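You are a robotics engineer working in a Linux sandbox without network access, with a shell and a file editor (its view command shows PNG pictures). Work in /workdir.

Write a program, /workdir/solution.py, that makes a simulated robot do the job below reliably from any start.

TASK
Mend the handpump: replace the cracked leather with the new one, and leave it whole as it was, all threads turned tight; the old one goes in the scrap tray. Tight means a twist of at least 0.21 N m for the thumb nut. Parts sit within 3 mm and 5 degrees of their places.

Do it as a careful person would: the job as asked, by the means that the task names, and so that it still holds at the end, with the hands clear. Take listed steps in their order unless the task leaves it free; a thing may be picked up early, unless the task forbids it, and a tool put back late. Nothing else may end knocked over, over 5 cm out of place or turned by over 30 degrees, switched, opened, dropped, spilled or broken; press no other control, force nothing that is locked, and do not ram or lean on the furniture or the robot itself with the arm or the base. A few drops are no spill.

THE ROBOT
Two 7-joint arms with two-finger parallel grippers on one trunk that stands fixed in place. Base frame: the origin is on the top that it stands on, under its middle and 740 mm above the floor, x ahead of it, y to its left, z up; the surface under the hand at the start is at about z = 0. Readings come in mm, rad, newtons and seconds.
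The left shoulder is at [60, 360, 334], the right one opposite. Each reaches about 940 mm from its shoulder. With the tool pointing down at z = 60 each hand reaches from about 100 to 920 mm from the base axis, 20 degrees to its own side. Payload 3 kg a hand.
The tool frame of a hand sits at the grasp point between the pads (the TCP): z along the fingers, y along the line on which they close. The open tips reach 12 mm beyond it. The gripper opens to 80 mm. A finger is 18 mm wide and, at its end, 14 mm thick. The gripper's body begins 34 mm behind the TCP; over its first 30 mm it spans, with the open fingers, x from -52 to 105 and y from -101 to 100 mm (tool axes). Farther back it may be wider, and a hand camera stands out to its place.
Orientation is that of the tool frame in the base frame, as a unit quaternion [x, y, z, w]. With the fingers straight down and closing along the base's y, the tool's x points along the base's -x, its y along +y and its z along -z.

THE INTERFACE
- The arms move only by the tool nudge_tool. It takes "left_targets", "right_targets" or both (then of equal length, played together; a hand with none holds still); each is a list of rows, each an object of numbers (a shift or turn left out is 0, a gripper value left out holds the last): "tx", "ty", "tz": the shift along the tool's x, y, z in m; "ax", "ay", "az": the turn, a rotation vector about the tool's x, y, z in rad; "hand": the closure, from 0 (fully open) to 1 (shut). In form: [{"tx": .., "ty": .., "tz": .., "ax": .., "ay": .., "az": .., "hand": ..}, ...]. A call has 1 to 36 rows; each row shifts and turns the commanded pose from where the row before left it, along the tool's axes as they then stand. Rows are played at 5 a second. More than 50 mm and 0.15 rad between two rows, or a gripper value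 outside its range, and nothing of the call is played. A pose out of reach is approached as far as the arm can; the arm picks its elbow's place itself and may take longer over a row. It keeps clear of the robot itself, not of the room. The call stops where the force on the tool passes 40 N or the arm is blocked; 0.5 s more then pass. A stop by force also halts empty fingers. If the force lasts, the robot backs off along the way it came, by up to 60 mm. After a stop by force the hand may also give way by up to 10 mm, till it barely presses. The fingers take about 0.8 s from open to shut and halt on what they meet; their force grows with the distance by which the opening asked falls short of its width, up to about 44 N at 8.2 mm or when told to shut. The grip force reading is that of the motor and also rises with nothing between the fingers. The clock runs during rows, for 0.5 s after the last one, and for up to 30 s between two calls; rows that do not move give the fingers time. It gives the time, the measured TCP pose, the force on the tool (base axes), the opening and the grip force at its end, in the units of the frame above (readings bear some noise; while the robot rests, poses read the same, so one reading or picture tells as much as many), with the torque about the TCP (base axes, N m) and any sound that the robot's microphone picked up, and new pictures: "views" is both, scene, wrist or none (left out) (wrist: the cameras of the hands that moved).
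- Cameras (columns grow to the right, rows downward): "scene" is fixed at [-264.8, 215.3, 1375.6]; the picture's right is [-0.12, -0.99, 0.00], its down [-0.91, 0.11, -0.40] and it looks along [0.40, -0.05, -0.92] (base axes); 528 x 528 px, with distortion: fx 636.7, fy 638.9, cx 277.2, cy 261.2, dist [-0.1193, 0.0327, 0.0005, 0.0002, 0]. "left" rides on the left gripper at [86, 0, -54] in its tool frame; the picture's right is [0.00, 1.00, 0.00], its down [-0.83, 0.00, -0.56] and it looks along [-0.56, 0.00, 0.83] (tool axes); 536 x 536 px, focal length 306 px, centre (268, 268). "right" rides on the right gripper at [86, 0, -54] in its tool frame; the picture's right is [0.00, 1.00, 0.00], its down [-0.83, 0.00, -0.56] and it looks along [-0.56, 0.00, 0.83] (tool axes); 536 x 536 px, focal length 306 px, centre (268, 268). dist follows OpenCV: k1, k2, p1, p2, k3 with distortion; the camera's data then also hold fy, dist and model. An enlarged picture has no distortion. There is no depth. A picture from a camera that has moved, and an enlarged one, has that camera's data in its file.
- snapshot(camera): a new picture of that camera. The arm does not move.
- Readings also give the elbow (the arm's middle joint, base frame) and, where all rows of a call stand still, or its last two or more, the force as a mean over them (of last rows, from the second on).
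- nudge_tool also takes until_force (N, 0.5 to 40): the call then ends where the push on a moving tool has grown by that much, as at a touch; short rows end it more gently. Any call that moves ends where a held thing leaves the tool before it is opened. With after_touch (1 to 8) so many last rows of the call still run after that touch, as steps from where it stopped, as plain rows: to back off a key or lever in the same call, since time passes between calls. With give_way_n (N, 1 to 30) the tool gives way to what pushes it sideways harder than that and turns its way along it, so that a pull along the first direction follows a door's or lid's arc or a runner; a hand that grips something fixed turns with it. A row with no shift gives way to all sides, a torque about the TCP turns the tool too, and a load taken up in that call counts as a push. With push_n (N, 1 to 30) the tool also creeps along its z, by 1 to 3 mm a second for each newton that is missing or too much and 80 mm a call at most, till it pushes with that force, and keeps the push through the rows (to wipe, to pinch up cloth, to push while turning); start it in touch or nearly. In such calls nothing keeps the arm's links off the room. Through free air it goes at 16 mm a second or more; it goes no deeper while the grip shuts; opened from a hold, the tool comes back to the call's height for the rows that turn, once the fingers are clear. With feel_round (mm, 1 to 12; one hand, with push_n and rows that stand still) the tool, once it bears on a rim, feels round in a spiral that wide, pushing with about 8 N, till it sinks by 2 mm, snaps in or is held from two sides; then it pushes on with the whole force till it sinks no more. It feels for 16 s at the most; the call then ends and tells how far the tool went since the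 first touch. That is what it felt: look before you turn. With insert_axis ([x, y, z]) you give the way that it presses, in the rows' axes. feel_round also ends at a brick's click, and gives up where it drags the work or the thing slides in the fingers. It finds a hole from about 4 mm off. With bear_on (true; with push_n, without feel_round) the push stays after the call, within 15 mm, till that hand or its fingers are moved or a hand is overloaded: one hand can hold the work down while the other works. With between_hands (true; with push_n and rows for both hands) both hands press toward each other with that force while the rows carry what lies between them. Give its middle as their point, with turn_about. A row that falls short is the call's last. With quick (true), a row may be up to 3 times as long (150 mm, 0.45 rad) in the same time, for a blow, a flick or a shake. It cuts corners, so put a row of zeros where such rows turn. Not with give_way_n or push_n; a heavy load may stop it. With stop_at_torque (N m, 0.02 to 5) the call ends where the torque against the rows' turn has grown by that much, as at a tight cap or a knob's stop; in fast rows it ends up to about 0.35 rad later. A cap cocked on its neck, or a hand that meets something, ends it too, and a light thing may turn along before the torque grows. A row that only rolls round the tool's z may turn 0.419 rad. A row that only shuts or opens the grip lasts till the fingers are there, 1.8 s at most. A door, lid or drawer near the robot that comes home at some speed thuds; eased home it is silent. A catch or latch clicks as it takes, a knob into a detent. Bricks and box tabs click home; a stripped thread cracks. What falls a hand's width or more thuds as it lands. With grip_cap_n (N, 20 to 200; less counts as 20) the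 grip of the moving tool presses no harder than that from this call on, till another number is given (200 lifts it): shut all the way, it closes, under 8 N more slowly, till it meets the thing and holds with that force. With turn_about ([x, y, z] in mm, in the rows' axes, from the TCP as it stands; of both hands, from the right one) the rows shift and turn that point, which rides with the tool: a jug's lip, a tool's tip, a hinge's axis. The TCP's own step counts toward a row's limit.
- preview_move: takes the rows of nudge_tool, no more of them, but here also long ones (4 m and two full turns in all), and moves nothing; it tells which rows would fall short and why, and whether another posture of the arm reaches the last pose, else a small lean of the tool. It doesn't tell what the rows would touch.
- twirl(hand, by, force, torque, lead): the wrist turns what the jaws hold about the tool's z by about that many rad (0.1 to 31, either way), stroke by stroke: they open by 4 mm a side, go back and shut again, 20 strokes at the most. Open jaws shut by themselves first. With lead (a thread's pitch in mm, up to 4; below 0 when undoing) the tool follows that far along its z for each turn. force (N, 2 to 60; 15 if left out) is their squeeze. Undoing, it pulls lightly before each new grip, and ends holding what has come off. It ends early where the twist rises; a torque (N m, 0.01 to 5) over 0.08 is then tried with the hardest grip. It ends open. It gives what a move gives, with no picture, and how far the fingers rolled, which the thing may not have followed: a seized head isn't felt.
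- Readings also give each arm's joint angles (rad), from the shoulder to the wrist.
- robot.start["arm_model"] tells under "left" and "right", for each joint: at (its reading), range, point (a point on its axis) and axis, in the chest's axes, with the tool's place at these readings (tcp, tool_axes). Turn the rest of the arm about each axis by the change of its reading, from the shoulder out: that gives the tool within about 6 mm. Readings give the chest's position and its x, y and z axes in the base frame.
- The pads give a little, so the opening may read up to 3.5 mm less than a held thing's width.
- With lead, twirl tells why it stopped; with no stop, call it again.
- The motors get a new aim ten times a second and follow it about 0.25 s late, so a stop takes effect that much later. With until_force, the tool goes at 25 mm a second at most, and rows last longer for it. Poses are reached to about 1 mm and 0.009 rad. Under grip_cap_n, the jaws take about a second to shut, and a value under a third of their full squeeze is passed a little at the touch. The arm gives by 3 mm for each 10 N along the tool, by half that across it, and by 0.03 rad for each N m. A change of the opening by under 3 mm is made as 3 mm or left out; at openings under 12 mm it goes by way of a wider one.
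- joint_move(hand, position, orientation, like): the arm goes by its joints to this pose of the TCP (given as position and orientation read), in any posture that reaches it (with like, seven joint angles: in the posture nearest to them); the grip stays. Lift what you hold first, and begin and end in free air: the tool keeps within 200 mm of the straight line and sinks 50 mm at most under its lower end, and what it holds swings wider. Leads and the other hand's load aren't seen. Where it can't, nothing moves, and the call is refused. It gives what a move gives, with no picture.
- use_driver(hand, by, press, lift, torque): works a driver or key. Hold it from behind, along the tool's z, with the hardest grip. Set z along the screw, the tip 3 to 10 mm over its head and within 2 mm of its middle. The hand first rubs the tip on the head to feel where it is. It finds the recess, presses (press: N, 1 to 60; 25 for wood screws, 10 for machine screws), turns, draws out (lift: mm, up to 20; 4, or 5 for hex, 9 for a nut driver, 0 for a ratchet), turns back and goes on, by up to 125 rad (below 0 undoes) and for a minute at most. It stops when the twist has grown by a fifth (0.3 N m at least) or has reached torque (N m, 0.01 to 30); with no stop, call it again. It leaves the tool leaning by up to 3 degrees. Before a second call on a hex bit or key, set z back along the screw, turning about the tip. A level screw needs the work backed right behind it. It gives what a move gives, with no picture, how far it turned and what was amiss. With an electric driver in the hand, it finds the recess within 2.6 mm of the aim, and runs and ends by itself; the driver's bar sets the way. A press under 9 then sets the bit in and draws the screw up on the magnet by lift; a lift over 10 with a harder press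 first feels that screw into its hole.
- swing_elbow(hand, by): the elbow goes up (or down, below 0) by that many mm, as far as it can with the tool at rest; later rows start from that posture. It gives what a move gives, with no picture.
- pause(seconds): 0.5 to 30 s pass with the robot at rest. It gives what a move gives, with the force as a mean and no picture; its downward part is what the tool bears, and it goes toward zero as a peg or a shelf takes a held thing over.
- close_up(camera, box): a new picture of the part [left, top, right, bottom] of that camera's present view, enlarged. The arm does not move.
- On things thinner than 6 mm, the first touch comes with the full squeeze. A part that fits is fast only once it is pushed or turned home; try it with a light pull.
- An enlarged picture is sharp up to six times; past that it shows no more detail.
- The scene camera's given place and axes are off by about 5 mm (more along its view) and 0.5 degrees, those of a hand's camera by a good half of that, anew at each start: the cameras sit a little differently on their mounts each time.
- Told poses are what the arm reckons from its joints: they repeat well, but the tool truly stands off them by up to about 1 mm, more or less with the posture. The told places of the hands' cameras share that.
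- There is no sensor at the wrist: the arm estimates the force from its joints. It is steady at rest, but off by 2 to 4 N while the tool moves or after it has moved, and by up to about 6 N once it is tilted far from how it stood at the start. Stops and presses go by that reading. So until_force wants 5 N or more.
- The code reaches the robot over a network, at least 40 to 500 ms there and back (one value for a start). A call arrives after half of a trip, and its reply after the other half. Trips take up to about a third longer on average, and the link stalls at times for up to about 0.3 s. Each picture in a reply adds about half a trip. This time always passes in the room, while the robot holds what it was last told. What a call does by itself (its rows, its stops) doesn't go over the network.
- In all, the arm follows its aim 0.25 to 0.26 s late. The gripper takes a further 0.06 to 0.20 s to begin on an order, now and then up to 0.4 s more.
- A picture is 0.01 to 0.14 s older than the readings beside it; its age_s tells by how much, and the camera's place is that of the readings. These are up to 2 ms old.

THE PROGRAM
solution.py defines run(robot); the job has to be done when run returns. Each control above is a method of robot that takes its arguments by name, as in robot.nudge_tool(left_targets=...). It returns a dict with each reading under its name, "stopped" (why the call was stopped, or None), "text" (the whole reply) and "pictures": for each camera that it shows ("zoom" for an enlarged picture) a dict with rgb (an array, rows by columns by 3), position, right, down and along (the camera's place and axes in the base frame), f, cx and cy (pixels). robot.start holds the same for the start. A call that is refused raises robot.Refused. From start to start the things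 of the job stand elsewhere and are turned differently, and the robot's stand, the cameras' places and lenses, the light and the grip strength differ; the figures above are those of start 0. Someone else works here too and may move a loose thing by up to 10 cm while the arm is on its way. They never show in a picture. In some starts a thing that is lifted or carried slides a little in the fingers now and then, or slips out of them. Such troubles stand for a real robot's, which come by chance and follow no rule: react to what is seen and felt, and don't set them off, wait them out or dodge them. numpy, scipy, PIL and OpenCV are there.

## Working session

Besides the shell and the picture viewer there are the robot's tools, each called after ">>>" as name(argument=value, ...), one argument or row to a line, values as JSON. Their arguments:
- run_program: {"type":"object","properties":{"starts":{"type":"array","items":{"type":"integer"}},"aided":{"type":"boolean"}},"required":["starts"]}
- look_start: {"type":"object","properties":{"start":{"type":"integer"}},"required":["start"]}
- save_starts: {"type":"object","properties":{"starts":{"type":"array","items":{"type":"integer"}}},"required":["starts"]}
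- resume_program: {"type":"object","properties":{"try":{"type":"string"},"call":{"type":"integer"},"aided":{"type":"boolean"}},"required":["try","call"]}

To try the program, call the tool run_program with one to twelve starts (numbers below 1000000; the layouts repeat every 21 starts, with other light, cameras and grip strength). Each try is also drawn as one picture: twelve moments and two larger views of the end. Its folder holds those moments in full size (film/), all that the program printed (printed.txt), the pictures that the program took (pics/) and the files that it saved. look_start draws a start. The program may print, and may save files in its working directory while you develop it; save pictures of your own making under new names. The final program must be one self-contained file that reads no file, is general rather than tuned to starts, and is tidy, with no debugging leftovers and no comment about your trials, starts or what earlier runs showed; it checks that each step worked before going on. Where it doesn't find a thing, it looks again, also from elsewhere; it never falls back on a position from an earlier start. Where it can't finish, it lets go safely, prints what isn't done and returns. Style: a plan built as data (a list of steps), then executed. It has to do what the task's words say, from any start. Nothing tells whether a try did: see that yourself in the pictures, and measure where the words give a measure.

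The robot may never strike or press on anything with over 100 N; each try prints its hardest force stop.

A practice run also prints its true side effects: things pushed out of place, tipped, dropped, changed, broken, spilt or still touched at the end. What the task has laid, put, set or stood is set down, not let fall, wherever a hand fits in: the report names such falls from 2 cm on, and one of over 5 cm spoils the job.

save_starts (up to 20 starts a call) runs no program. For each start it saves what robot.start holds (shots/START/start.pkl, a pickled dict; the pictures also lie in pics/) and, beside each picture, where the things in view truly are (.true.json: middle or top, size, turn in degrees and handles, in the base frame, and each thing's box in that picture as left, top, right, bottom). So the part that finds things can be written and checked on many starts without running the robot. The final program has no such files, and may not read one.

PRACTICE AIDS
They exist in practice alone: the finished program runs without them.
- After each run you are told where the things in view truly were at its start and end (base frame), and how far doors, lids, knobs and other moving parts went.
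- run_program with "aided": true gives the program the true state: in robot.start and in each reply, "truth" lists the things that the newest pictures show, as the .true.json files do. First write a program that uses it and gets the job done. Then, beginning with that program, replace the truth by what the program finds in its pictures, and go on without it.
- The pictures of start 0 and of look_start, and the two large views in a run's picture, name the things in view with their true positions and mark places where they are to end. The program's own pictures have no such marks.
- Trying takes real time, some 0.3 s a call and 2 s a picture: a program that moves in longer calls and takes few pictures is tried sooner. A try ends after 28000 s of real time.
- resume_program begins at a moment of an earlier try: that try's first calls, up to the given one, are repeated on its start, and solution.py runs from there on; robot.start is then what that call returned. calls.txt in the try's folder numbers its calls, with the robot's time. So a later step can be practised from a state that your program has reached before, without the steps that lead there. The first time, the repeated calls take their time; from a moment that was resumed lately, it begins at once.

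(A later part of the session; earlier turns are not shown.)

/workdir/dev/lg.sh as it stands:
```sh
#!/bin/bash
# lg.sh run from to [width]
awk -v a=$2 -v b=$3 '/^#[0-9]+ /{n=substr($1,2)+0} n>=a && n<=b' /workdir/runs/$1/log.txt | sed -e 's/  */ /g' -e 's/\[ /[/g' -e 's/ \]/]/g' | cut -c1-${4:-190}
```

```bash
cd /workdir; cat > dev/g.sh <<'EOF'
#!/bin/bash
sh /workdir/dev/lg.sh $1 $2 $3 ${4:-170} | grep -v -E 'joint [lr]|(snaps|close) [lr] tNone $|still_there|pause|previ|examine . (tray|leaflet)' | sed -e 's/ tNone//' -e 's/ t[0-9.]* r/ r/' -e 's/ e\[[^]]*\] lag[-0-9.]*//' -e 's/ Tz[-0-9.]*//' -e "s/\['stop.*/STOP/"
EOF
echo 88; sh dev/g.sh 033_start88 251 280 | grep -E 'start_route|set_down|seek'; sh dev/g.sh 033_start88 455 472 | tail -8;  echo 85; sh dev/g.sh 033_start85 254 320 | grep -v 'examine . [a-z]* nut' | head -60
```

```text
88
 > seek pump . . -> True [21.6s]
 > start_route pump (365.3 15.4 25.2 y-73.4 t57.2) . -> left [5.4s]
 > examine . right nut (121.6 -151.8 -0.0 y-30.0 t0.0) -> (120.9 -152.3 -0.0 y-30.0 t0.0) share 0.92 n 129 [0.2s]
 > examine . left nut (208.6 208.0 -0.0 y60.0 t0.0) -> (207.2 207.6 -0.0 y60.0 t0.0) share 0.92 n 128 [0.1s]
 > examine . new leather (186.1 29.9 70.0 y-90.1 t0.0) -> (184.6 26.4 70.0 y-89.2 t0.0) share 0.74 n 124 [0.1s]
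=== step 9 ('pump',) after call 469
 > start_route pump (186.1 29.9 74.0 y-90.1 t0.0) . -> None [101.3s]
 > start_route pump (270.8 -424.1 -0.0 y-30.1 t0.0) . -> None [1.2s]
 > start_route pump (270.8 -424.1 -0.0 y-30.1 t0.0) . -> None [1.2s]
 PRINT put the pump back: neither arm has a way to carry the pump
85
#254 snaps l brass p[374 -229 52] y-140 t65 
 > seek leaflet . . -> True [4.5s]
 > examine . pump (328.8 -166.4 32.0 y-141.0 t65.3) -> (329.1 -166.8 29.5 y-140.6 t65.2) share 0.76 n 244 [0.5s]
 > examine . pump (328.8 -166.4 32.0 y-141.0 t65.4) -> (329.5 -166.6 29.5 y-140.0 t64.8) share 0.79 n 259 [0.4s]
 > examine . pump (328.8 -166.4 32.0 y-141.0 t65.3) -> (329.1 -166.8 29.5 y-140.6 t65.2) share 0.75 n 242 [0.4s]
 > seek pump . . -> True [22.0s]
=== step 6 ('pump',) after call 271
#275 nudge l r1 [300. 360.5 681.4 -179.76 -3.9 -0.34] F[0.1 -0.1 -1.2] w76.2 g0 
 > arrive left pump [0.61 0.85 0.51 1.27 -0.01 1.3 -0.2] [-0.44 -0.25 0.07 2.86 1.22 1.08 -2.53] . -> True [0.4s]
 > start_route pump (329.5 -166.6 29.5 y-140.0 t64.8) . -> left [4.1s]
#281 close l pump le[568 -245 133] y-90 t0 
 > examine . pump (329.5 -166.6 29.5 y-140.0 t64.8) 1.4 -> (328.5 -166.0 29.4 y-140.1 t65.8) share 0.78 n 114 [0.5s]
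#282 nudge l r3 [406.4 -251.5 125.9 112.62 -8.49 -21.99] F[-1.3 0.1 0.3] w76.2 g0 
#283 nudge l r11 [384.2 -251.5 75.7 112.62 -8.55 -21.89] F[0.2 -0.9 0.4] w76.2 g0 
 > reach_for left pump (329.5 -166.6 29.5 y-140.0 t64.8) [385.6 -251.03 77.11 112.28 -7.54 -22.73] -> (91.8 0.1 64.3 y-115.9 t124.9) [0.5s]
#284 nudge l r2 [384.3 -251.5 75.6 112.62 -8.55 -21.89] F[-0.2 0.5 0.8] w51.6 g46 
#285 nudge l r9 [384.9 -251.4 102.3 112.76 -8.81 -21.77] F[0.3 -0.9 -6.1] w51.3 g44 
#286 nudge l r2 [385.6 -251.1 118.9 112.11 -7.62 -22.77] F[-0.2 0.9 -7.4] w51.3 g44 
#287 nudge l r36 [419.8 300.8 186.7 109.96 54.88 -0.09] F[-3. -4.7 -8.2] w51.3 g44 
#288 nudge l r3 [420.5 299.7 144.7 110.06 54.78 -0.03] F[-3.2 -3.7 -7.] w51.3 g44 
#289 snaps l brass p[434 285 117] y-119 t24 thumb n[266 -255 11] y-64 t0 
 fit see_held 1 (420.9 298.1 143.5 y108.4 t2.6) share 0.16 n 16 moved [-1.63 0.12 -1.21]
 > see_held left pump (91.8 0.1 64.3 y-115.9 t124.9) . -> (91.8 0.1 64.3 y-115.9 t124.9) abs (420.4 300.1 32.6 y-119.7 t0.4) [0.4s]
#290 nudge l r1 [419.4 300.2 144.5 109.96 55.09 0.06] F[-3.3 -3.2 -7.1] w51.3 g44 
#291 nudge l r21 [419.3 299.2 128.3 109.89 55.13 0.28] F[-3.8 -2.6 -4.6] w51.3 g44 STOP
#292 nudge l r13 [419.3 299.5 128.3 110.04 55.12 0.2] F[-3.7 -2.7 -3.6] w51.3 g44 STOP
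#293 nudge l r2 [419.7 299.8 143.8 110.01 55.03 0.14] F[-3.8 -2.4 -7.6] w51.3 g44 
 !! set_down left pump End[420. 300. 112. 110. 55. -0.] -> the pump did not come to rest
 !! deliver left pump End[385.6 -251.03 77.11 112.28 -7.54 -22.73] End[420. 300. 112. 110. 55. -0.] -> the pump did not come to rest
 PRINT lift off the pump: the pump did not come to rest
#295 nudge l r36 [385.8 -250.6 171.1 112.21 -7.32 -22.82] F[-0.3 -0.5 -6.8] w51.3 g44 
#296 nudge l r3 [385.6 -251.3 119.6 112.35 -7.51 -22.79] F[-0.7 -0.3 -6.1] w51.3 g43 
#297 snaps l brass p[376 -239 89] y-125 t43 
 fit see_held 1 (386.2 -253.0 122.1 y112.0 t2.7) share 0.14 n 14 moved [-1.81 0.07 2.53]
 > see_held left pump (91.8 0.1 64.3 y-115.9 t124.9) . -> (91.8 0.1 64.3 y-115.9 t124.9) abs (329.3 -166.9 71.9 y-139.8 t65.0) [0.4s]
#298 nudge l r1 [385.5 -251.7 110.3 112.35 -7.51 -22.79] F[0.4 0.6 -6.] w51.3 g44 
#299 nudge l r21 [385.4 -251.4 102.5 112.4 -7.71 -22.91] F[0.1 0.1 -3.6] w51.3 g44 STOP
#300 nudge l r17 [386. -251.2 101.4 112.2 -7.74 -23.26] F[-0.6 0.4 -4.7] w51.3 g44 STOP
#301 nudge l r2 [385.1 -250.6 118.9 112.1 -7.55 -22.86] F[-1.3 -0.1 -6.7] w51.3 g44 
 !! set_down left pump End[385.6 -251.03 77.11 112.28 -7.54 -22.73] -> the pump did not come to rest
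 !! deliver left pump End[420. 300. 112. 110. 55. -0.] End[385.6 -251.03 77.11 112.28 -7.54 -22.73] -> the pump did not come to rest
 PRINT the pump did not come to rest
#303 nudge l r36 [419.9 301.3 187. 110.26 54.92 -0.06] F[-2.6 -3.4 -6.8] w51.3 g44 
#304 nudge l r3 [419.7 300.8 144.6 110.32 54.88 -0.09] F[-3.2 -2.6 -8.] w51.3 g44 
#305 snaps l brass p[433 286 117] y-118 t22 thumb n[265 -255 11] y-64 t0 
 fit see_held 1 (419.5 299.4 143.0 y109.1 t1.5) share 0.16 n 16 moved [-1.21 0.62 -1.57]
 > see_held left pump (91.8 0.1 64.3 y-115.9 t124.9) . -> (91.8 0.1 64.3 y-115.9 t124.9) abs (419.5 301.0 32.5 y-119.5 t0.3) [0.4s]
#306 nudge l r1 [418.9 301.1 144.3 109.56 55.15 -0.02] F[-3.7 -2.6 -6.8] w51.3 g44 
#307 nudge l r21 [418.8 300.7 128.5 109.64 55.17 0.12] F[-3.4 -3.4 -5.2] w51.3 g44 STOP
#308 nudge l r13 [418.8 300.2 128.4 109.78 55.16 0.05] F[-3.3 -2.9 -4.6] w51.3 g44 STOP
#309 nudge l r2 [419.6 300.4 144.3 109.66 55.05 0.04] F[-2.4 -3.4 -7.7] w51.3 g44 
 !! set_down left pump End[420. 300. 112. 110. 55. -0.] -> the pump did not come to rest
 !! deliver left pump End[385.6 -251.03 77.11 112.28 -7.54 -22.73] End[420. 300. 112. 110. 55. -0.] -> the pump did not come to rest
 PRINT the pump did not come to rest
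#310 nudge l r36 [420. 300.6 128. 109.74 55.07 0.18] F[-3.8 -3. -4.9] w51.3 g44 STOP
#311 nudge l r2 [420. 300.7 128. 109.74 55.07 0.18] F[-4.5 -3.2 -1.] w76.5 g0 
#312 nudge l r10 [399.9 354.2 208.6 109.71 54.99 0.12] F[-3.4 -1.1 -0.9] w76.5 g0 
=== step 6 () after call 312
#318 snaps l brass p[439 251 82] y-136 t0 
```

```bash
cd /workdir; sh dev/lg.sh 033_start85 590 870 200 | grep -E 'start_route|arrive|REFUSED|PRINT|previ|reach_for|set_down' | sed -e 's/ tNone//' -e 's/arrive \(left\|right\) new leather/arr \1/' | head -60; ls runs/033_start85/state_8* runs/033_start88/state_9*
```

```text
 > start_route new leather (186.0 -70.2 70.0 y-89.9 t0.0) . -> None [91.6s]
#599 REFUSED joint_move it found no way there; nothing moved
#600 REFUSED joint_move it found no way there; nothing moved
#603 REFUSED joint_move it found no way there; nothing moved
#607 REFUSED joint_move it found no way there; nothing moved
#609 REFUSED joint_move it found no way there; nothing moved
#612 REFUSED joint_move it found no way there; nothing moved
 PRINT the left arm does not get there
 > arr left [1.12 0.51 0.31 2.11 0.03 0.47 -1.19] [0.57 0.59 0.45 1.96 -0.31 0.85 -2.81] . -> False [0.5s]
#623 REFUSED joint_move it found no way there; nothing moved
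#624 REFUSED joint_move it found no way there; nothing moved
#626 REFUSED joint_move it found no way there; nothing moved
#628 REFUSED joint_move it found no way there; nothing moved
#631 REFUSED joint_move it found no way there; nothing moved
#634 REFUSED joint_move it found no way there; nothing moved
 PRINT the left arm does not get there
 > arr left [0.61 0.68 0.8 2.13 -0.92 0.51 0.39] [0.85 1.06 0.61 1.28 -0.74 0.85 0.58] . -> False [0.4s]
 > start_route new leather (120.2 -235.3 -0.0 y-6.4 t0.0) . -> None [5.4s]
#647 previ l ["left hand would fall short: row 2, 3, 4, 5 (row 2: the arm would meet the robot's body; short by 22.0 mm and 0"]
#648 previ l ["left hand would fall short: row 2, 3 (row 2: the arm would meet the robot's body; short by 22.0 mm and 0.0 rad"]
 > arr left [1.24 0.46 0.17 2.26 -0.56 0.17 0.59] [1.02 0.91 0.29 1.46 -0.42 0.55 0.29] . -> False [1.2s]
#660 previ l ["left hand would fall short: row 2, 3, 4 (row 2: the arm would meet the robot's body; short by 22.0 mm and 0.0 "]
#661 previ l ["left hand would fall short: row 2, 3 (row 2: the arm would meet the robot's body; short by 22.0 mm and 0.0 rad"]
 > arr left [1. 0.54 0.4 2.1 0.15 0.49 -1.52] [1.02 1.08 0.27 1.06 0.05 0.99 -1.5] . -> False [0.5s]
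 > start_route new leather (120.2 -235.3 -0.0 y-6.4 t0.0) . -> None [5.4s]
 PRINT lay the new leather on the base: neither arm has a way to carry the new leather
#685 previ l ["left hand would fall short: row 2, 3, 4, 5 (row 2: the arm would meet the robot's body; short by 25.0 mm and 0"]
#686 previ l ["left hand would fall short: row 2, 3 (row 2: the arm would meet the robot's body; short by 25.0 mm and 0.0 rad"]
 > arr left [0.75 0.64 0.6 2.05 0.17 0.58 1.35] [0.54 0.4 0.76 2.12 -0.25 1.18 0.25] . -> False [0.2s]
#697 previ l ["left hand would fall short: row 2, 3, 4, 5, 6, 7, 8, 9, 10, 11 (row 2: the arm would meet the robot's body; sh"]
#698 previ l ["left hand would fall short: row 2, 3 (row 2: the arm would meet the robot's body; short by 25.0 mm and 0.0 rad"]
 > arr left [0.77 0.63 0.58 2.05 0.19 0.59 1.34] [0.57 0.39 0.73 2.12 -0.24 1.18 0.24] . -> False [0.2s]
 > start_route new leather (186.0 -70.2 70.0 y-89.9 t0.0) . -> None [76.9s]
#710 previ l ['every row is in reach']
 > arr left [1.38 0.45 0.05 2.29 -0.35 0.14 0.43] [0.28 0.7 0.71 2.03 -0.33 0.52 -1.14] . -> True [0.5s]
 > start_route new leather (122.1 -231.9 -0.0 y-6.3 t0.0) . -> left [2.1s]
 !! reach_for left new leather (122.1 -231.9 -0.0 y-6.3 t0.0) [122.12 -231.87 19.2 103.69 16. 0.] -> the fingers do not get round the new leather
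 PRINT lay the new leather on the base: the fingers do not get round the new leather
 > start_route new leather (186.0 -70.2 70.0 y-89.9 t0.0) . -> None [91.3s]
#736 REFUSED joint_move it found no way there; nothing moved
#737 REFUSED joint_move it found no way there; nothing moved
#742 REFUSED joint_move it found no way there; nothing moved
#745 REFUSED joint_move it found no way there; nothing moved
#748 REFUSED joint_move it found no way there; nothing moved
#751 REFUSED joint_move it found no way there; nothing moved
 PRINT the left arm does not get there
 > arr left [1.05 0.53 0.37 2.1 -0.04 0.47 -1.15] [0.5 0.61 0.52 1.96 -0.36 0.86 -2.78] . -> False [0.5s]
#762 REFUSED joint_move it found no way there; nothing moved
#763 REFUSED joint_move it found no way there; nothing moved
#766 REFUSED joint_move it found no way there; nothing moved
#770 REFUSED joint_move it found no way there; nothing moved
#774 REFUSED joint_move it found no way there; nothing moved
#776 REFUSED joint_move it found no way there; nothing moved
 PRINT the left arm does not get there
 > arr left [0.69 0.67 0.72 2.05 -0.47 0.58 -1.05] [0.19 0.8 0.9 1.92 -0.74 1.01 -2.71] . -> False [0.7s]
 > start_route new leather (121.5 -237.3 -0.0 y-6.7 t0.0) . -> None [6.0s]
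#790 previ l ["left hand would fall short: row 2, 3, 4, 5, 6, 7, 8, 9, 10, 11 (row 2: the arm would meet the robot's body; sh"]
#791 previ l ["left hand would fall short: row 2, 3 (row 2: the arm would meet the robot's body; short by 30.0 mm and 0.0 rad"]
 > arr left [0.96 0.52 0.43 2.21 -0.88 0.26 0.81] [0.99 0.39 0.05 2.26 -0.62 0.52 1.93] . -> False [0.7s]
#803 previ l ["left hand would fall short: row 2, 3, 4, 5, 6, 7, 8, 9, 10 (row 2: the arm would meet the robot's body; short "]
runs/033_start85/state_8_590.pkl
runs/033_start85/state_8_675.pkl
runs/033_start85/state_8_728.pkl
runs/033_start85/state_8_816.pkl
runs/033_start85/state_8_898.pkl
runs/033_start85/state_8_922.pkl
runs/033_start88/state_9_469.pkl
runs/033_start88/state_9_483.pkl
runs/033_start88/state_9_498.pkl
runs/033_start88/state_9_512.pkl
runs/033_start88/state_9_526.pkl
runs/033_start88/state_9_541.pkl
runs/033_start88/state_9_555.pkl
runs/033_start88/state_9_569.pkl
runs/033_start88/state_9_583.pkl
runs/033_start88/state_9_597.pkl
```

```bash
cd /workdir; cat /tmp/p1 /tmp/p2 | grep -E '^---|new leath|^pump|^right nut' | awk '/^---/{c=0} /^right nut/{if(c++)next} {print}' | sed -e 's/  */ /g' -e 's/\[ /[/g' -e 's/\. / /g' -e 's/\.\]/]/g' -e 's/path.*//' | cut -c1-150
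```

```text
--- 0 [186 80] [138 -95]
right nut l c2.4 [336, 164] [186 18 -80 25] [270 -90 -80 25] 
pump l c3.5 [94, 19] [186 80 90 -55] [270 -270 240 -55] 
new leath l c3.5 [150, 369] [138 -95 -26 -12] [186 80 95 -12] via 
pump l c2.0 [103, 14] [270 -270 225 -55] [186 80 75 -55] 
--- 1 [186 -70] [120 -231]
right nut l c2.4 [212, 58] [186 -132 -90 25] [270 -240 -90 25] 
pump l c2.8 [34, 90] [186 -70 90 -48] [420 150 90 -48] 
new leath l c6.7 [364, 140, 368, 148, 375, 169, 380, 139, 413, 155] [120 -231 14 22] [186 -70 -70 22] 
pump r c1.4 [19, 101] [420 150 -60 -55] [186 -70 -60 -55] 
--- 2 [186 -20] [111 -181]
right nut l c2.5 [286, 71] [186 -82 -90 25] [240 -210 30 25] 
pump l c3.3 [22, 69] [186 -20 90 -55] [420 360 90 -55] 
new leath l c3.1 [261, 213] [111 -181 -140 -12] [186 -20 -90 -12] 
pump l c1.3 [35, 72] [420 360 90 -55] [186 -20 90 -55] 
--- 3 [186 30] [90 -187]
right nut l c2.1 [357, 106] [186 -32 -90 25] [210 -150 -60 25] 
pump r c3.3 [70, 35] [186 30 -90 -48] [300 -300 -90 -48] 
new leath l c5.7 [198, 310] [90 -187 -45 -25] [186 30 75 -25] via 
pump r c1.5 [75, 28] [300 -300 -90 -48] [186 30 -90 -48] 
--- 4 [186 30] [255 -247]
right nut l c2.6 [326, 101] [186 -32 -90 25] [120 -180 30 25] 
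pump l c4.6 [72, 27] [186 30 90 -55] [300 -90 90 -55] 
new leath l c1.9 [189, 308] [255 -247 -82 -0] [186 30 -85 -0] 
pump l c1.0 [80, 23] [300 -90 90 -55] [186 30 90 -55] 
--- 5 [136 -20] [-2 -198]
right nut l c2.9 [211, 21] [136 -82 -50 25] [180 -210 40 25] 
pump r c4.5 [3, 28] [136 -20 -90 -48] [300 390 -210 -48] 
new leath l c4.2 [186, 136] [-2 -198 63 16] [136 -20 80 16] 
pump r c2.5 [6, 17] [300 390 -210 -48] [136 -20 -90 -48] 
--- 6 [136 -20] [75 -217]
right nut l c5.2 [228, 12] [136 -82 -80 25] [270 90 10 25] via 
pump r c5.9 [4, 17] [136 -20 -90 -48] [420 390 -240 -48] 
new leath l c9.6 [181, 131, 179, 120, 218, 140, 221, 145, 251, 165, 225, 146, 187, 104, 29, 0] [75 -217 108 16] [180 -180 -40 16] via 
new leath l c2.6 [184, 119] [180 -180 -0 -0] [136 -20 90 -0] 
pump l c3.0 [3, 20] [420 390 255 -48] [136 -20 45 -48] 
--- 7 [186 30] [181 -163]
right nut l c3.6 [250, 51] [186 -32 -50 25] [360 90 -50 25] 
pump r c5.0 [88, 27] [186 30 -90 -48] [180 210 -180 -48] 
new leath l c3.0 [238, 318] [181 -163 93 -0] [186 30 -90 -0] 
pump r c2.2 [81, 32] [180 210 -180 -48] [186 30 -90 -48] 
--- 8 [186 30] [94 -163]
right nut l c3.2 [333, 88] [186 -32 -80 25] [240 -150 -110 25] via 
pump l c3.6 [79, 27] [186 30 90 -55] [420 360 270 -55] 
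new leath l c2.7 [197, 291] [94 -163 14 -0] [186 30 90 -0] 
pump l c1.8 [79, 33] [420 360 270 -55] [186 30 90 -55] 
--- 9 [186 30] [111 -164]
right nut l c3.7 [338, 95] [186 -32 -90 25] [390 60 -30 25] 
pump l c3.6 [71, 28] [186 30 90 -55] [420 390 90 -55] 
new leath l c2.4 [200, 278] [111 -164 61 -0] [186 30 -90 -0] 
pump l c0.9 [86, 26] [420 390 90 -55] [186 30 90 -55] 
--- 10 [186 30] [156 -145]
right nut l c5.5 [327, 106] [186 -32 -90 25] [420 240 30 25] 
pump l c4.0 [71, 33] [186 30 90 -55] [420 390 60 -55] 
new leath l c2.3 [177, 289] [156 -145 -69 -0] [186 30 85 -0] 
pump l c1.5 [76, 32] [420 390 60 -55] [186 30 90 -55] 
--- 11 [186 30] [121 -184]
right nut l c2.3 [325, 101] [186 -32 -80 25] [240 -150 -80 25] 
pump r c4.1 [80, 27] [186 30 -90 -48] [270 -270 -120 -48] 
new leath l c5.7 [186, 299, 202, 303] [121 -184 -66 -25] [186 30 -105 -25] via 
pump r c1.8 [71, 21] [270 -270 -120 -48] [186 30 -90 -48] 
--- 12 [186 30] [114 -126]
right nut l c2.2 [312, 109] [186 -32 -90 25] [240 -150 -60 25] 
pump l c3.3 [83, 24] [186 30 90 -55] [270 -300 240 -55] 
new leath l c2.4 [186, 287] [114 -126 125 -12] [186 30 85 -12] via 
pump l c1.9 [75, 25] [270 -300 240 -55] [186 30 90 -55] 
--- 13 [186 -20] [187 -209]
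right nut l c3.0 [276, 65] [186 -82 -80 25] [420 60 -50 25] 
pump r c3.0 [35, 77] [186 -20 -90 -55] [360 -30 -60 -55] 
new leath l c2.1 [274, 175] [187 -209 70 -0] [186 -20 90 -0] 
pump r c1.1 [33, 65] [360 -30 -60 -55] [186 -20 -90 -55] 
--- 14 [186 30] [116 -194]
right nut l c3.3 [287, 82] [186 -32 -100 25] [210 -150 -100 25] 
pump l c4.7 [82, 25] [186 30 90 -55] [270 390 180 -55] via 
new leath l c6.0 [202, 281] [116 -194 -48 -25] [186 30 75 -25] via 
pump l c1.4 [91, 34] [270 390 180 -55] [186 30 90 -55] 
--- 15 [136 80] [170 -113]
right nut l c2.9 [283, 106] [136 18 -50 25] [240 -240 -50 25] 
pump l c3.4 [64, 1] [136 80 90 -55] [420 330 270 -55] 
new leath l c2.6 [115, 221] [170 -113 -43 16] [136 80 -90 16] 
pump l c1.8 [65, 0] [420 330 270 -55] [136 80 90 -55] 
--- 16 [136 80] [78 -171]
right nut l c2.1 [301, 103] [136 18 -90 25] [210 -90 -60 25] 
pump l c4.0 [68, 2] [136 80 90 -55] [300 30 90 -55] 
new leath l c8.6 [97, 187] [78 -171 214 -25] [136 80 -110 -25] via 
pump l c0.9 [69, 2] [300 30 90 -55] [136 80 90 -55] 
--- 17 [136 -20] [7 -177]
right nut l c2.9 [226, 13] [136 -82 -50 25] [330 -30 -20 25] 
pump r c4.0 [8, 20] [136 -20 -90 -48] [420 60 -90 -48] 
new leath l c3.6 [181, 122, 184, 118, 222, 150, 223, 148] [7 -177 -43 -0] [136 -20 -80 -0] 
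pump r c1.9 [8, 25] [420 60 -90 -48] [136 -20 -90 -48] 
--- 18 [186 30] [173 -226]
right nut l c2.0 [293, 97] [186 -32 -90 25] [270 -180 -90 25] 
pump r c4.2 [59, 27] [186 30 -90 -48] [300 -420 -120 -48] 
new leath l c2.3 [182, 322] [173 -226 -84 -0] [186 30 -95 -0] 
pump r c1.6 [84, 26] [300 -420 -120 -55] [186 30 -90 -55] 
--- 19 [186 -70] [226 -304]
right nut l c3.1 [210, 41] [186 -132 -80 25] [330 -150 -110 25] 
pump r c3.7 [22, 99] [186 -70 -90 -55] [420 90 -90 -55] 
new leath l c2.2 [374, 143] [226 -304 -27 -0] [186 -70 90 -0] 
pump r c1.0 [31, 107] [420 90 -75 -55] [186 -70 -75 -55] 
--- 20 [186 30] [89 -156]
right nut l c2.0 [326, 110] [186 -32 -90 25] [270 -150 -90 25] 
pump l c3.6 [90, 27] [186 30 90 -55] [420 390 270 -55] 
new leath l c2.4 [194, 286] [89 -156 -37 -0] [186 30 90 -0] via 
pump l c1.8 [86, 34] [420 390 270 -55] [186 30 90 -55] 
```

```bash
cd /workdir && wc -l src/*.py && cat src/a_*.py src/b_*.py src/c_*.py
```

```text
  189 src/a_geometry.py
   74 src/b_edges.py
  178 src/c_vision.py
  195 src/d_things.py
  340 src/e_arms.py
  153 src/f_routes.py
  253 src/g_scene.py
  437 src/h_job.py
 1819 total
"""Mend the handpump.

Both thumb nuts are undone and laid on the bench, the pump is lifted off, the cracked leather goes
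to the scrap tray and the new one onto the studs; then the pump and the nuts go back and the nuts
are turned tight.  Lengths are in mm and angles in degrees, except joint angles (rad).

A pose is a 4 x 4 matrix.  A stance is a pose of the tool, written as (x, y, z, azimuth, lean, roll):
the tool's x points to the azimuth, the wrist leans that way, and the jaws close off level by the roll.
"""
import itertools
from collections import namedtuple

import cv2
import numpy as np
from scipy.spatial.transform import Rotation

UP = np.array([0., 0., 1.])
SIDES = ('left', 'right')
RANDOM = np.random.default_rng(0)


class Trouble(Exception):
    """An attempt did not work out."""


# ---------------------------------------------------------------------------------------- geometry

def unit(v):
    return np.asarray(v, float) / np.linalg.norm(v, axis=-1, keepdims=True)


def wrap(angle):
    return (angle + 180.) % 360. - 180.


def heading(angle):
    return np.array([np.cos(np.radians(angle)), np.sin(np.radians(angle)), 0. * angle]).T


def turn(axis, angle):
    return Rotation.from_euler(axis, angle, degrees=True).as_matrix()


def pose(place=(0, 0, 0), axes=np.eye(3)):
    T = np.eye(4)
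    T[:3, :3], T[:3, 3] = axes, place
    return T


def level(x, y, z, yaw=0.):
    return pose((x, y, z), turn('z', yaw))


def inverse(T):
    return np.linalg.inv(T)


def apply(T, points):
    return np.asarray(points, float) @ T[:3, :3].T + T[:3, 3]


def riding(poses, points):
    """Where points lie that ride with each of many poses."""
    return points[..., :3] @ poses[:, :3, :3].transpose(0, 2, 1) + poses[:, None, :3, 3]


def nudged(T, changes):
    """A pose shifted along, and turned about, its own axes; one pose for each row of changes."""
    steps = np.tile(np.eye(4), (len(changes), 1, 1))
    steps[:, :3, :3], steps[:, :3, 3] = Rotation.from_rotvec(changes[:, 3:], degrees=True).as_matrix(), changes[:, :3]
    return T @ steps


def yaw_of(T):
    return np.degrees(np.arctan2(T[1, 0], T[0, 0]))


def tilt_of(T):
    return np.degrees(np.arccos(np.clip(T[2, 2], -1, 1)))


def apart(A, B):
    """Distance and angle between two poses."""
    angle = Rotation.from_matrix(A[:3, :3].T @ B[:3, :3]).magnitude()
    return np.linalg.norm(A[:3, 3] - B[:3, 3]), np.degrees(angle)


def stance(place, azimuth, lean):
    return np.array([*place, azimuth, lean, 0.])


def tool_pose(s):
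    """The pose of a stance, or the poses of many."""
    (ca, cl, cr), (sa, sl, sr) = np.cos(np.radians(s.T[3:])), np.sin(np.radians(s.T[3:]))
    zero = 0 * ca
    ahead, across, down = np.array([[ca, sa, zero, zero], [sa * cr, -ca * cr, sr, zero], [sa * sr, -ca * sr, -cr, zero]])
    return np.array([cl * ahead + sl * down, across, cl * down - sl * ahead, [*s.T[:3], zero + 1]]).T


def stance_of(T, near=0.):
    """The stance of a pose, or the stances of many, with the azimuth that lies nearest to `near`."""
    x, y, z, place = T.T[:, :3]
    azimuth = near + wrap(np.degrees(np.arctan2(y[0], -y[1])) - near)
    ahead = heading(azimuth).T
    lean, roll = np.degrees([np.arctan2(-(z * ahead).sum(0), (x * ahead).sum(0)), np.arcsin(y[2].clip(-1, 1))])
    return np.array([*place, azimuth, lean, roll]).T


def shifted(s, by):
    return s + by @ np.eye(3, 6)


def raised(s, height):
    return shifted(s, np.multiply.outer(height, UP))


def swung(s, angle):
    return s + np.multiply.outer(angle, np.eye(6)[3])


def backed(s, distance):
    return shifted(s, -distance * tool_pose(s)[..., :3, 2])


def between(a, b, step, swing):
    """The stances after a up to b, at most `step` and `swing` apart; a and b may be many."""
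    count = max(np.linalg.norm((b - a)[..., :3], axis=-1).max() / step,
                np.linalg.norm((b - a)[..., 3:], axis=-1).max() / swing)
    return np.linspace(a, b, max(1, int(np.ceil(count - 1e-6))) + 1)[1:]


# A solid is a rectangle with round corners, drawn out along its z and swollen on all sides.
Solid = namedtuple('Solid', 'pose half corner swell')


def block(low, high, corner=0., axes=np.eye(3)):
    low, high = np.array(low, float), np.array(high, float)
    return Solid(pose((low + high) / 2, axes), (high - low) / 2, corner, 0.)


def post(x, y, radius, low, high):
    return block((x - radius, y - radius, low), (x + radius, y + radius, high), radius)


def rod(a, b, radius):
    a, b = np.array(a, float), np.array(b, float)
    axes = Rotation.align_vectors([unit(b - a)], [UP])[0].as_matrix()
    return Solid(pose((a + b) / 2, axes), np.array([radius, radius, np.linalg.norm(b - a) / 2]), radius, 0.)


def ball(centre, radius):
    return Solid(pose(centre), np.zeros(3), 0., radius)


def placed(T, solids, swell=0.):
    return [Solid(T @ s.pose, s.half, s.corner, s.swell + swell) for s in solids]


class Solids:
    """Distances from many points to the nearest of many solids."""

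    def __init__(self, solids):
        poses = np.array([s.pose for s in solids], np.float32)
        self.axes = poses[:, :3, :3].transpose(1, 2, 0).reshape(3, -1)
        self.shift = np.einsum('ki,kij->jk', poses[:, :3, 3], poses[:, :3, :3]).reshape(-1)
        self.corner = np.array([s.corner for s in solids], np.float32)
        self.swell = np.array([s.swell for s in solids], np.float32)
        self.core = np.array([s.half - [s.corner, s.corner, 0] for s in solids], np.float32).T

    def distance(self, points):
        local = points.reshape(-1, 3).astype(np.float32) @ self.axes - self.shift
        out = np.maximum(np.abs(local).reshape(len(local), 3, -1) - self.core, 0) ** 2
        side = np.maximum(np.sqrt(out[:, 0] + out[:, 1]) - self.corner, 0)
        return (np.sqrt(side ** 2 + out[:, 2]) - self.swell).min(1).reshape(points.shape[:-1])

    def hide(self, points, eye):
        """Which points lie behind a solid, seen from `eye`."""
        reach = np.linalg.norm(eye - points, axis=1)
        rays, gone = unit(eye - points), np.ones(len(points))
        hidden = np.zeros(len(points), bool)
        for _ in range(48):
            going = np.flatnonzero(~hidden & (gone < reach - 4))
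            if not len(going):
                break
            free = self.distance(points[going] + gone[going, None] * rays[going])
            hidden[going] = free <= 0
            gone[going] += np.maximum(free, 1.5 + gone[going] / 30)
        return hidden


# ------------------------------------------------------------------------------ edges of the things

# An edge is a table of rows: point, tangent, outward direction, tone.  The tone says how the
# channels of a picture change on the way out, and how much any change at all counts.
DARK, LIGHT, WARM, BRASS, RED, ANY = range(6)
TONES = np.array([[6, 0, 0, 0], [-6, 0, 0, 0], [0, -3, -15, .25], [0, 0, -14, .5], [0, -9, 13, .15], [0, 0, 0, 1.]])
ANY_TONE = np.array([5., 14., 14.])


def edge_rows(points, tangents, outward, tone):
    points = np.asarray(points, float)
    return np.c_[points, np.broadcast_to(tangents, points.shape), np.broadcast_to(outward, points.shape),
                 np.full(len(points), tone)]


def segment(a, b, outward, tone, count=8):
    return edge_rows(np.linspace(a, b, count), unit(np.subtract(b, a)), unit(outward), tone)


def circle(x, y, radius, count, start=0., end=360.):
    """An outline: points and outward normals in the plane z = 0."""
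    normals = np.array([heading(a) for a in start + (np.arange(count) + .5) * (end - start) / count])
    return [x, y, 0] + radius * normals, normals


def hull(discs, spacing):
    """The outline of a belt laid anticlockwise round discs (x, y, radius)."""
    def bearing(a, b):
        return np.degrees(np.arctan2(b[1] - a[1], b[0] - a[0]) - np.arccos((a[2] - b[2]) / np.hypot(b[0] - a[0], b[1] - a[1])))
    parts = []
    for before, a, b in zip(np.roll(discs, 1, 0), discs, np.roll(discs, -1, 0)):
        end = bearing(a, b)
        sweep = (end - bearing(before, a)) % 360
        parts.append(circle(*a, max(1, int(np.radians(sweep) * a[2] / spacing * 1.5)), end - sweep, end))
        ends = [[d[0], d[1], 0] + d[2] * heading(end) for d in (a, b)]
        line = np.linspace(*ends, int(np.linalg.norm(ends[1] - ends[0]) / spacing) + 2)[1:-1]
        parts.append((line, np.broadcast_to(heading(end), line.shape)))
    return tuple(np.concatenate(p) for p in zip(*parts))


def rectangle(x, y, corner, spacing):
    return hull([(i * (x - corner), j * (y - corner), corner) for i, j in ((1, 1), (-1, 1), (-1, -1), (1, -1))], spacing)


def rim(outline, z, tone, way=1.):
    """An outline at the top (way 1) or the bottom (way -1) of a thing, or round a level face (way 0)."""
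    points, normals = outline
    return edge_rows(points + z * UP, np.cross(UP, normals), unit(normals + way * UP), tone)


def hole(x, radius, z, tone):
    points, normals = circle(x, 0, radius, 14)
    return rim((points, -normals), z, tone, 0.)


def silhouette(outline, low, high, eye, tone, ends=(True, True)):
    """The rims that bound an upright prism as seen from `eye`."""
    near = ((eye - outline[0]) * outline[1]).sum(1) > 0
    bottom, top = rim(outline, low, tone, -1.), rim(outline, high, tone)
    return np.r_[bottom[(near if eye[2] > low else ~near) & ends[0]], top[(~near if eye[2] > high else near) & ends[1]]]


def flanks(a, b, radius, eye, tone, count=6):
    """The two straight outlines of a cylinder from a to b."""
    a, b = np.array(a, float), np.array(b, float)
    axis = unit(b - a)
    sight = eye - a - ((eye - a) @ axis) * axis
    k = radius / max(np.linalg.norm(sight), radius)
    if k > .8:
        return np.zeros((0, 10))
    normals = [k * unit(sight) + s * np.sqrt(1 - k * k) * np.cross(axis, unit(sight)) for s in (1, -1)]
    return np.concatenate([segment(a + radius * n, b + radius * n, n, tone, count) for n in normals])


# ------------------------------------------------------------------------------------------ vision

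def bilinear(image, uv):
    uv = (uv - .5).astype(np.float32)
    return cv2.remap(image, uv[..., 0], uv[..., 1], cv2.INTER_LINEAR, borderMode=cv2.BORDER_REPLICATE)


def told_camera(picture):
    axes = np.array([picture['right'], picture['down'], picture['along']], float).T
    return pose(picture['position'], Rotation.from_matrix(axes).as_matrix())


class View:
    """A picture with its camera; the channels are log brightness, redness and yellowness."""

    def __init__(self, picture, camera, screens=()):
        self.camera, self.eye, self.screens = camera, camera[:3, 3], list(screens)
        self.f, self.centre = picture['f'], np.array([picture['cx'], picture['cy']])
        self.size = np.array(picture['rgb'].shape[1::-1])
        r, g, b = cv2.split(cv2.GaussianBlur(picture['rgb'].astype(np.float32), (0, 0), .8))
        total = r + g + b + 30
        self.channels = np.dstack([np.log(total), (r - g) / total, (g - b) / total])

    def project(self, points):
        local = (points - self.eye) @ self.camera[:3, :3]
        return self.centre + self.f * local[..., :2] / np.maximum(local[..., 2:], 1.)

    def inside(self, uv, border=3.):
        return ((uv > border) & (uv < self.size - border)).all(-1)

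    def sees(self, points, solids):
        seen = self.inside(self.project(points))
        if self.screens + solids:
            seen[seen] = ~Solids(self.screens + solids).hide(points[seen], self.eye)
        return seen

    def rays(self, uv):
        return unit(np.c_[(uv - self.centre) / self.f, np.ones(len(uv))] @ self.camera[:3, :3].T)

    def brass(self, solids):
        """For each pixel, from 0 to 1, how much it looks like brass; those that show the solids count half."""
        yellow = self.channels[..., 2] - .8 * np.maximum(self.channels[..., 1] - .06, 0)
        brass = np.clip((yellow - np.median(yellow)) / .12, 0, 1).astype(np.float32)
        rows, columns = np.nonzero(brass > .2)
        rays = self.rays(np.c_[columns, rows] + .5)
        known = Solids(solids).hide(self.eye + rays * (self.eye[2] - 1) / np.maximum(-rays[:, 2:], .2), self.eye)
        brass[rows[known], columns[known]] /= 2
        return brass

    def from_above(self, corner, step):
        """The homography from the cells of a level grid to this picture."""
        lens = np.array([[self.f, 0, self.centre[0] - .5], [0, self.f, self.centre[1] - .5], [0, 0, 1]])
        return lens @ self.camera[:3, :3].T @ np.c_[[step, 0, 0], [0, step, 0], corner - self.eye]


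class Probe:
    """The edges of a thing near the pose T that one view should show."""

    def __init__(self, view, kind, T, others):
        rows = kind.edges(apply(inverse(T), view.eye))
        rows = rows[view.sees(apply(T, rows[:, :3] + 2.5 * rows[:, 6:9]), placed(T, kind.solids) + others)]
        self.view, self.rows, self.tones = view, rows, TONES[rows[:, 9].astype(int)]
        self.pixels = view.f / np.linalg.norm(apply(T, rows[:, :3]) - view.eye, axis=1)

    def lines(self, poses):
        """For each pose: where the edges lie in the picture, and the directions along them and out of the thing."""
        uv, ahead, outside = (self.view.project(riding(poses, self.rows[:, :3] + .2 * shift))
                              for shift in (0., self.rows[:, 3:6], self.rows[:, 6:9]))
        along = unit(ahead - uv + 1e-9)
        across = along[..., ::-1] * [1, -1]
        return uv, along, across * np.sign(((outside - uv) * across).sum(-1, keepdims=True))

    def strength(self, rise):
        signed = (rise * self.tones[:, :3]).sum(-1)
        return np.maximum(signed + self.tones[:, 3] * np.linalg.norm(rise * ANY_TONE, axis=-1), 0)

    def contrast(self, poses, margin):
        """For each pose: how well the colours change across the edges, within a margin on either side."""
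        reach = np.maximum(margin * self.pixels, 1.5)[:, None]
        image = cv2.blur(self.view.channels, (int(np.median(reach) / 2) * 2 + 1,) * 2)
        scores = []
        for batch in np.array_split(poses, 1 + len(poses) // 2000):
            uv, _, across = self.lines(batch)
            rise = bilinear(image, uv + reach * across) - bilinear(image, uv - reach * across)
            scores.append((np.tanh(self.strength(rise) / 2) * self.view.inside(uv)).sum(1))
        return np.concatenate(scores)

    def misses(self, T, window):
        """Per edge point: how many pixels it lies off the nearest edge, how the pose moves it, and its weight."""
        tolerance = 1.2 + window * self.pixels
        (uv, *moved), (along, *_), (across, *_) = self.lines(nudged(T, .05 * np.eye(7, 6, -1)))
        offsets = .5 * np.arange(-int(2 * tolerance.max()) - 7, int(2 * tolerance.max()) + 8)
        line = uv + offsets[:, None, None] * across
        profile = sum(bilinear(self.view.channels, line + k * along) for k in (-2, -1, 0, 1, 2)) / 5
        strength = self.strength(profile[6:] - profile[:-6]) * self.view.inside(line[3:-3], 1)
        low, mid, high, offsets = strength[:-2], strength[1:-1], strength[2:], offsets[4:-4]
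        nearness = np.maximum(1 - (offsets[:, None] / tolerance) ** 2, 0)
        merit = ((mid >= low) & (mid > high) & (mid > .35)) * mid * nearness
        pick = merit.argmax(0), np.arange(len(uv))
        bend = np.minimum(low[pick] - 2 * mid[pick] + high[pick], -1e-6)
        miss = offsets[pick[0]] + .25 * np.clip((low[pick] - high[pick]) / bend, -1, 1)
        weight = (merit[pick] > 0) * np.tanh(mid[pick]) * (nearness[pick] / np.hypot(.6, .25 * self.pixels)) ** 2
        return miss, ((moved - uv) * across).sum(2).T / .05, weight


def capture(probes, T, spans):
    """The pose within +-spans whose edges fall best on those in the pictures, by ever finer sampling."""
    radius = np.linalg.norm(probes[0].rows[:, :3], axis=1).mean()
    per_mm = np.repeat([1., np.degrees(1 / radius)], 3)
    margin = np.clip((spans / per_mm).max() / 2.5, 1.5, min(radius / 9, 6.))
    count = np.clip(3 * np.prod(np.maximum(2 * spans / per_mm / margin, 1)), 400, 8000)
    changes = RANDOM.uniform(-spans, spans, (int(count), 6))
    while True:
        scores = sum(probe.contrast(nudged(T, changes), margin) for probe in probes)
        best = changes[np.argsort(-scores)[:20]]
        if margin < 1:
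            return nudged(T, best)[0]
        changes = np.clip(np.repeat(best, 20, 0) + RANDOM.normal(0, margin / 2 * per_mm, (400, 6)), -spans, spans)
        margin *= .65


class Fit(namedtuple('Fit', 'pose found missed')):
    """A pose, with the numbers of edge points that the pictures bore out and did not."""

    @property
    def share(self):
        return self.found / max(self.found + self.missed, 1)

    @property
    def evidence(self):
        return self.found - self.missed


def fit(views, kind, guess, spans, slack, others=()):
    """Refine a pose by the thing's edges.

    `spans` is how far to search and `slack` how far the pose may be expected to stray, both as
    three shifts and three turns in the thing's axes.
    """
    def probes_at(T):
        probes = [probe for probe in (Probe(view, kind, T, list(others)) for view in views) if len(probe.rows)]
        return probes if sum(len(probe.rows) for probe in probes) >= 12 else []
    T, probes, slack = guess, probes_at(guess), np.array(slack, float)
    if probes and any(spans):
        T = capture(probes, T, np.array(spans, float))
        probes = probes_at(T)
    if not probes:
        return Fit(guess, 0, 0)
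    for window in (1.2, 1.2, .8, .6, .4, .4, .3, .3):
        miss, moves, weight = (np.concatenate(part) for part in zip(*(probe.misses(T, window) for probe in probes)))
        stray = inverse(guess) @ T
        stray = np.r_[stray[:3, 3], Rotation.from_matrix(stray[:3, :3]).as_rotvec(degrees=True)]
        normal = moves.T @ (moves * weight[:, None]) + np.diag(slack ** -2)
        T = nudged(T, np.linalg.solve(normal, moves.T @ (weight * miss) - stray / slack ** 2)[None])[0]
    return Fit(T, int(np.sum(weight > 0)), int(np.sum(weight == 0)))


def search(views, kind, low, high, z, step=5.):
    """Poses of an upright thing between two corners of the bench, the likeliest first."""
    shape = tuple(int(n) + 1 for n in (np.subtract(high, low) / step))
    rows = kind.edges(1e6 * UP)
    rows = rows[np.linspace(0, len(rows) - 1, min(len(rows), 44)).astype(int)]
    outward = rows[:, 6:9] * [kind.margin, kind.margin, 0] / np.sqrt(.5)
    yaws = np.arange(0, kind.period, 7.5)
    score = np.zeros((len(yaws), shape[1], shape[0]), np.float32)
    for view, tone in itertools.product(views, set(rows[:, 9])):
        image = cv2.GaussianBlur(view.channels @ TONES[int(tone), :3].astype(np.float32), (0, 0), 1.)
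        for (k, yaw), i in itertools.product(enumerate(yaws), np.flatnonzero(rows[:, 9] == tone)):
            outer, inner = (cv2.warpPerspective(image, view.from_above(apply(level(*low, z, yaw), p), step), shape,
                                                flags=cv2.WARP_INVERSE_MAP | cv2.INTER_NEAREST, borderValue=np.nan)
                            for p in (rows[i, :3] + outward[i], rows[i, :3] - outward[i]))
            rise = np.clip(outer - inner, -1, 1.25) - .25
            np.add(score[k], rise, out=score[k], where=np.isfinite(rise))
    best = score.max(0)
    rows_, columns = np.nonzero((best == cv2.dilate(best, np.ones((9, 9)))) & (best > .15 * len(rows)))
    return [level(low[0] + step * c, low[1] + step * r, z, yaws[score[:, r, c].argmax()])
            for r, c in sorted(zip(rows_, columns), key=lambda cell: -best[cell])]
```

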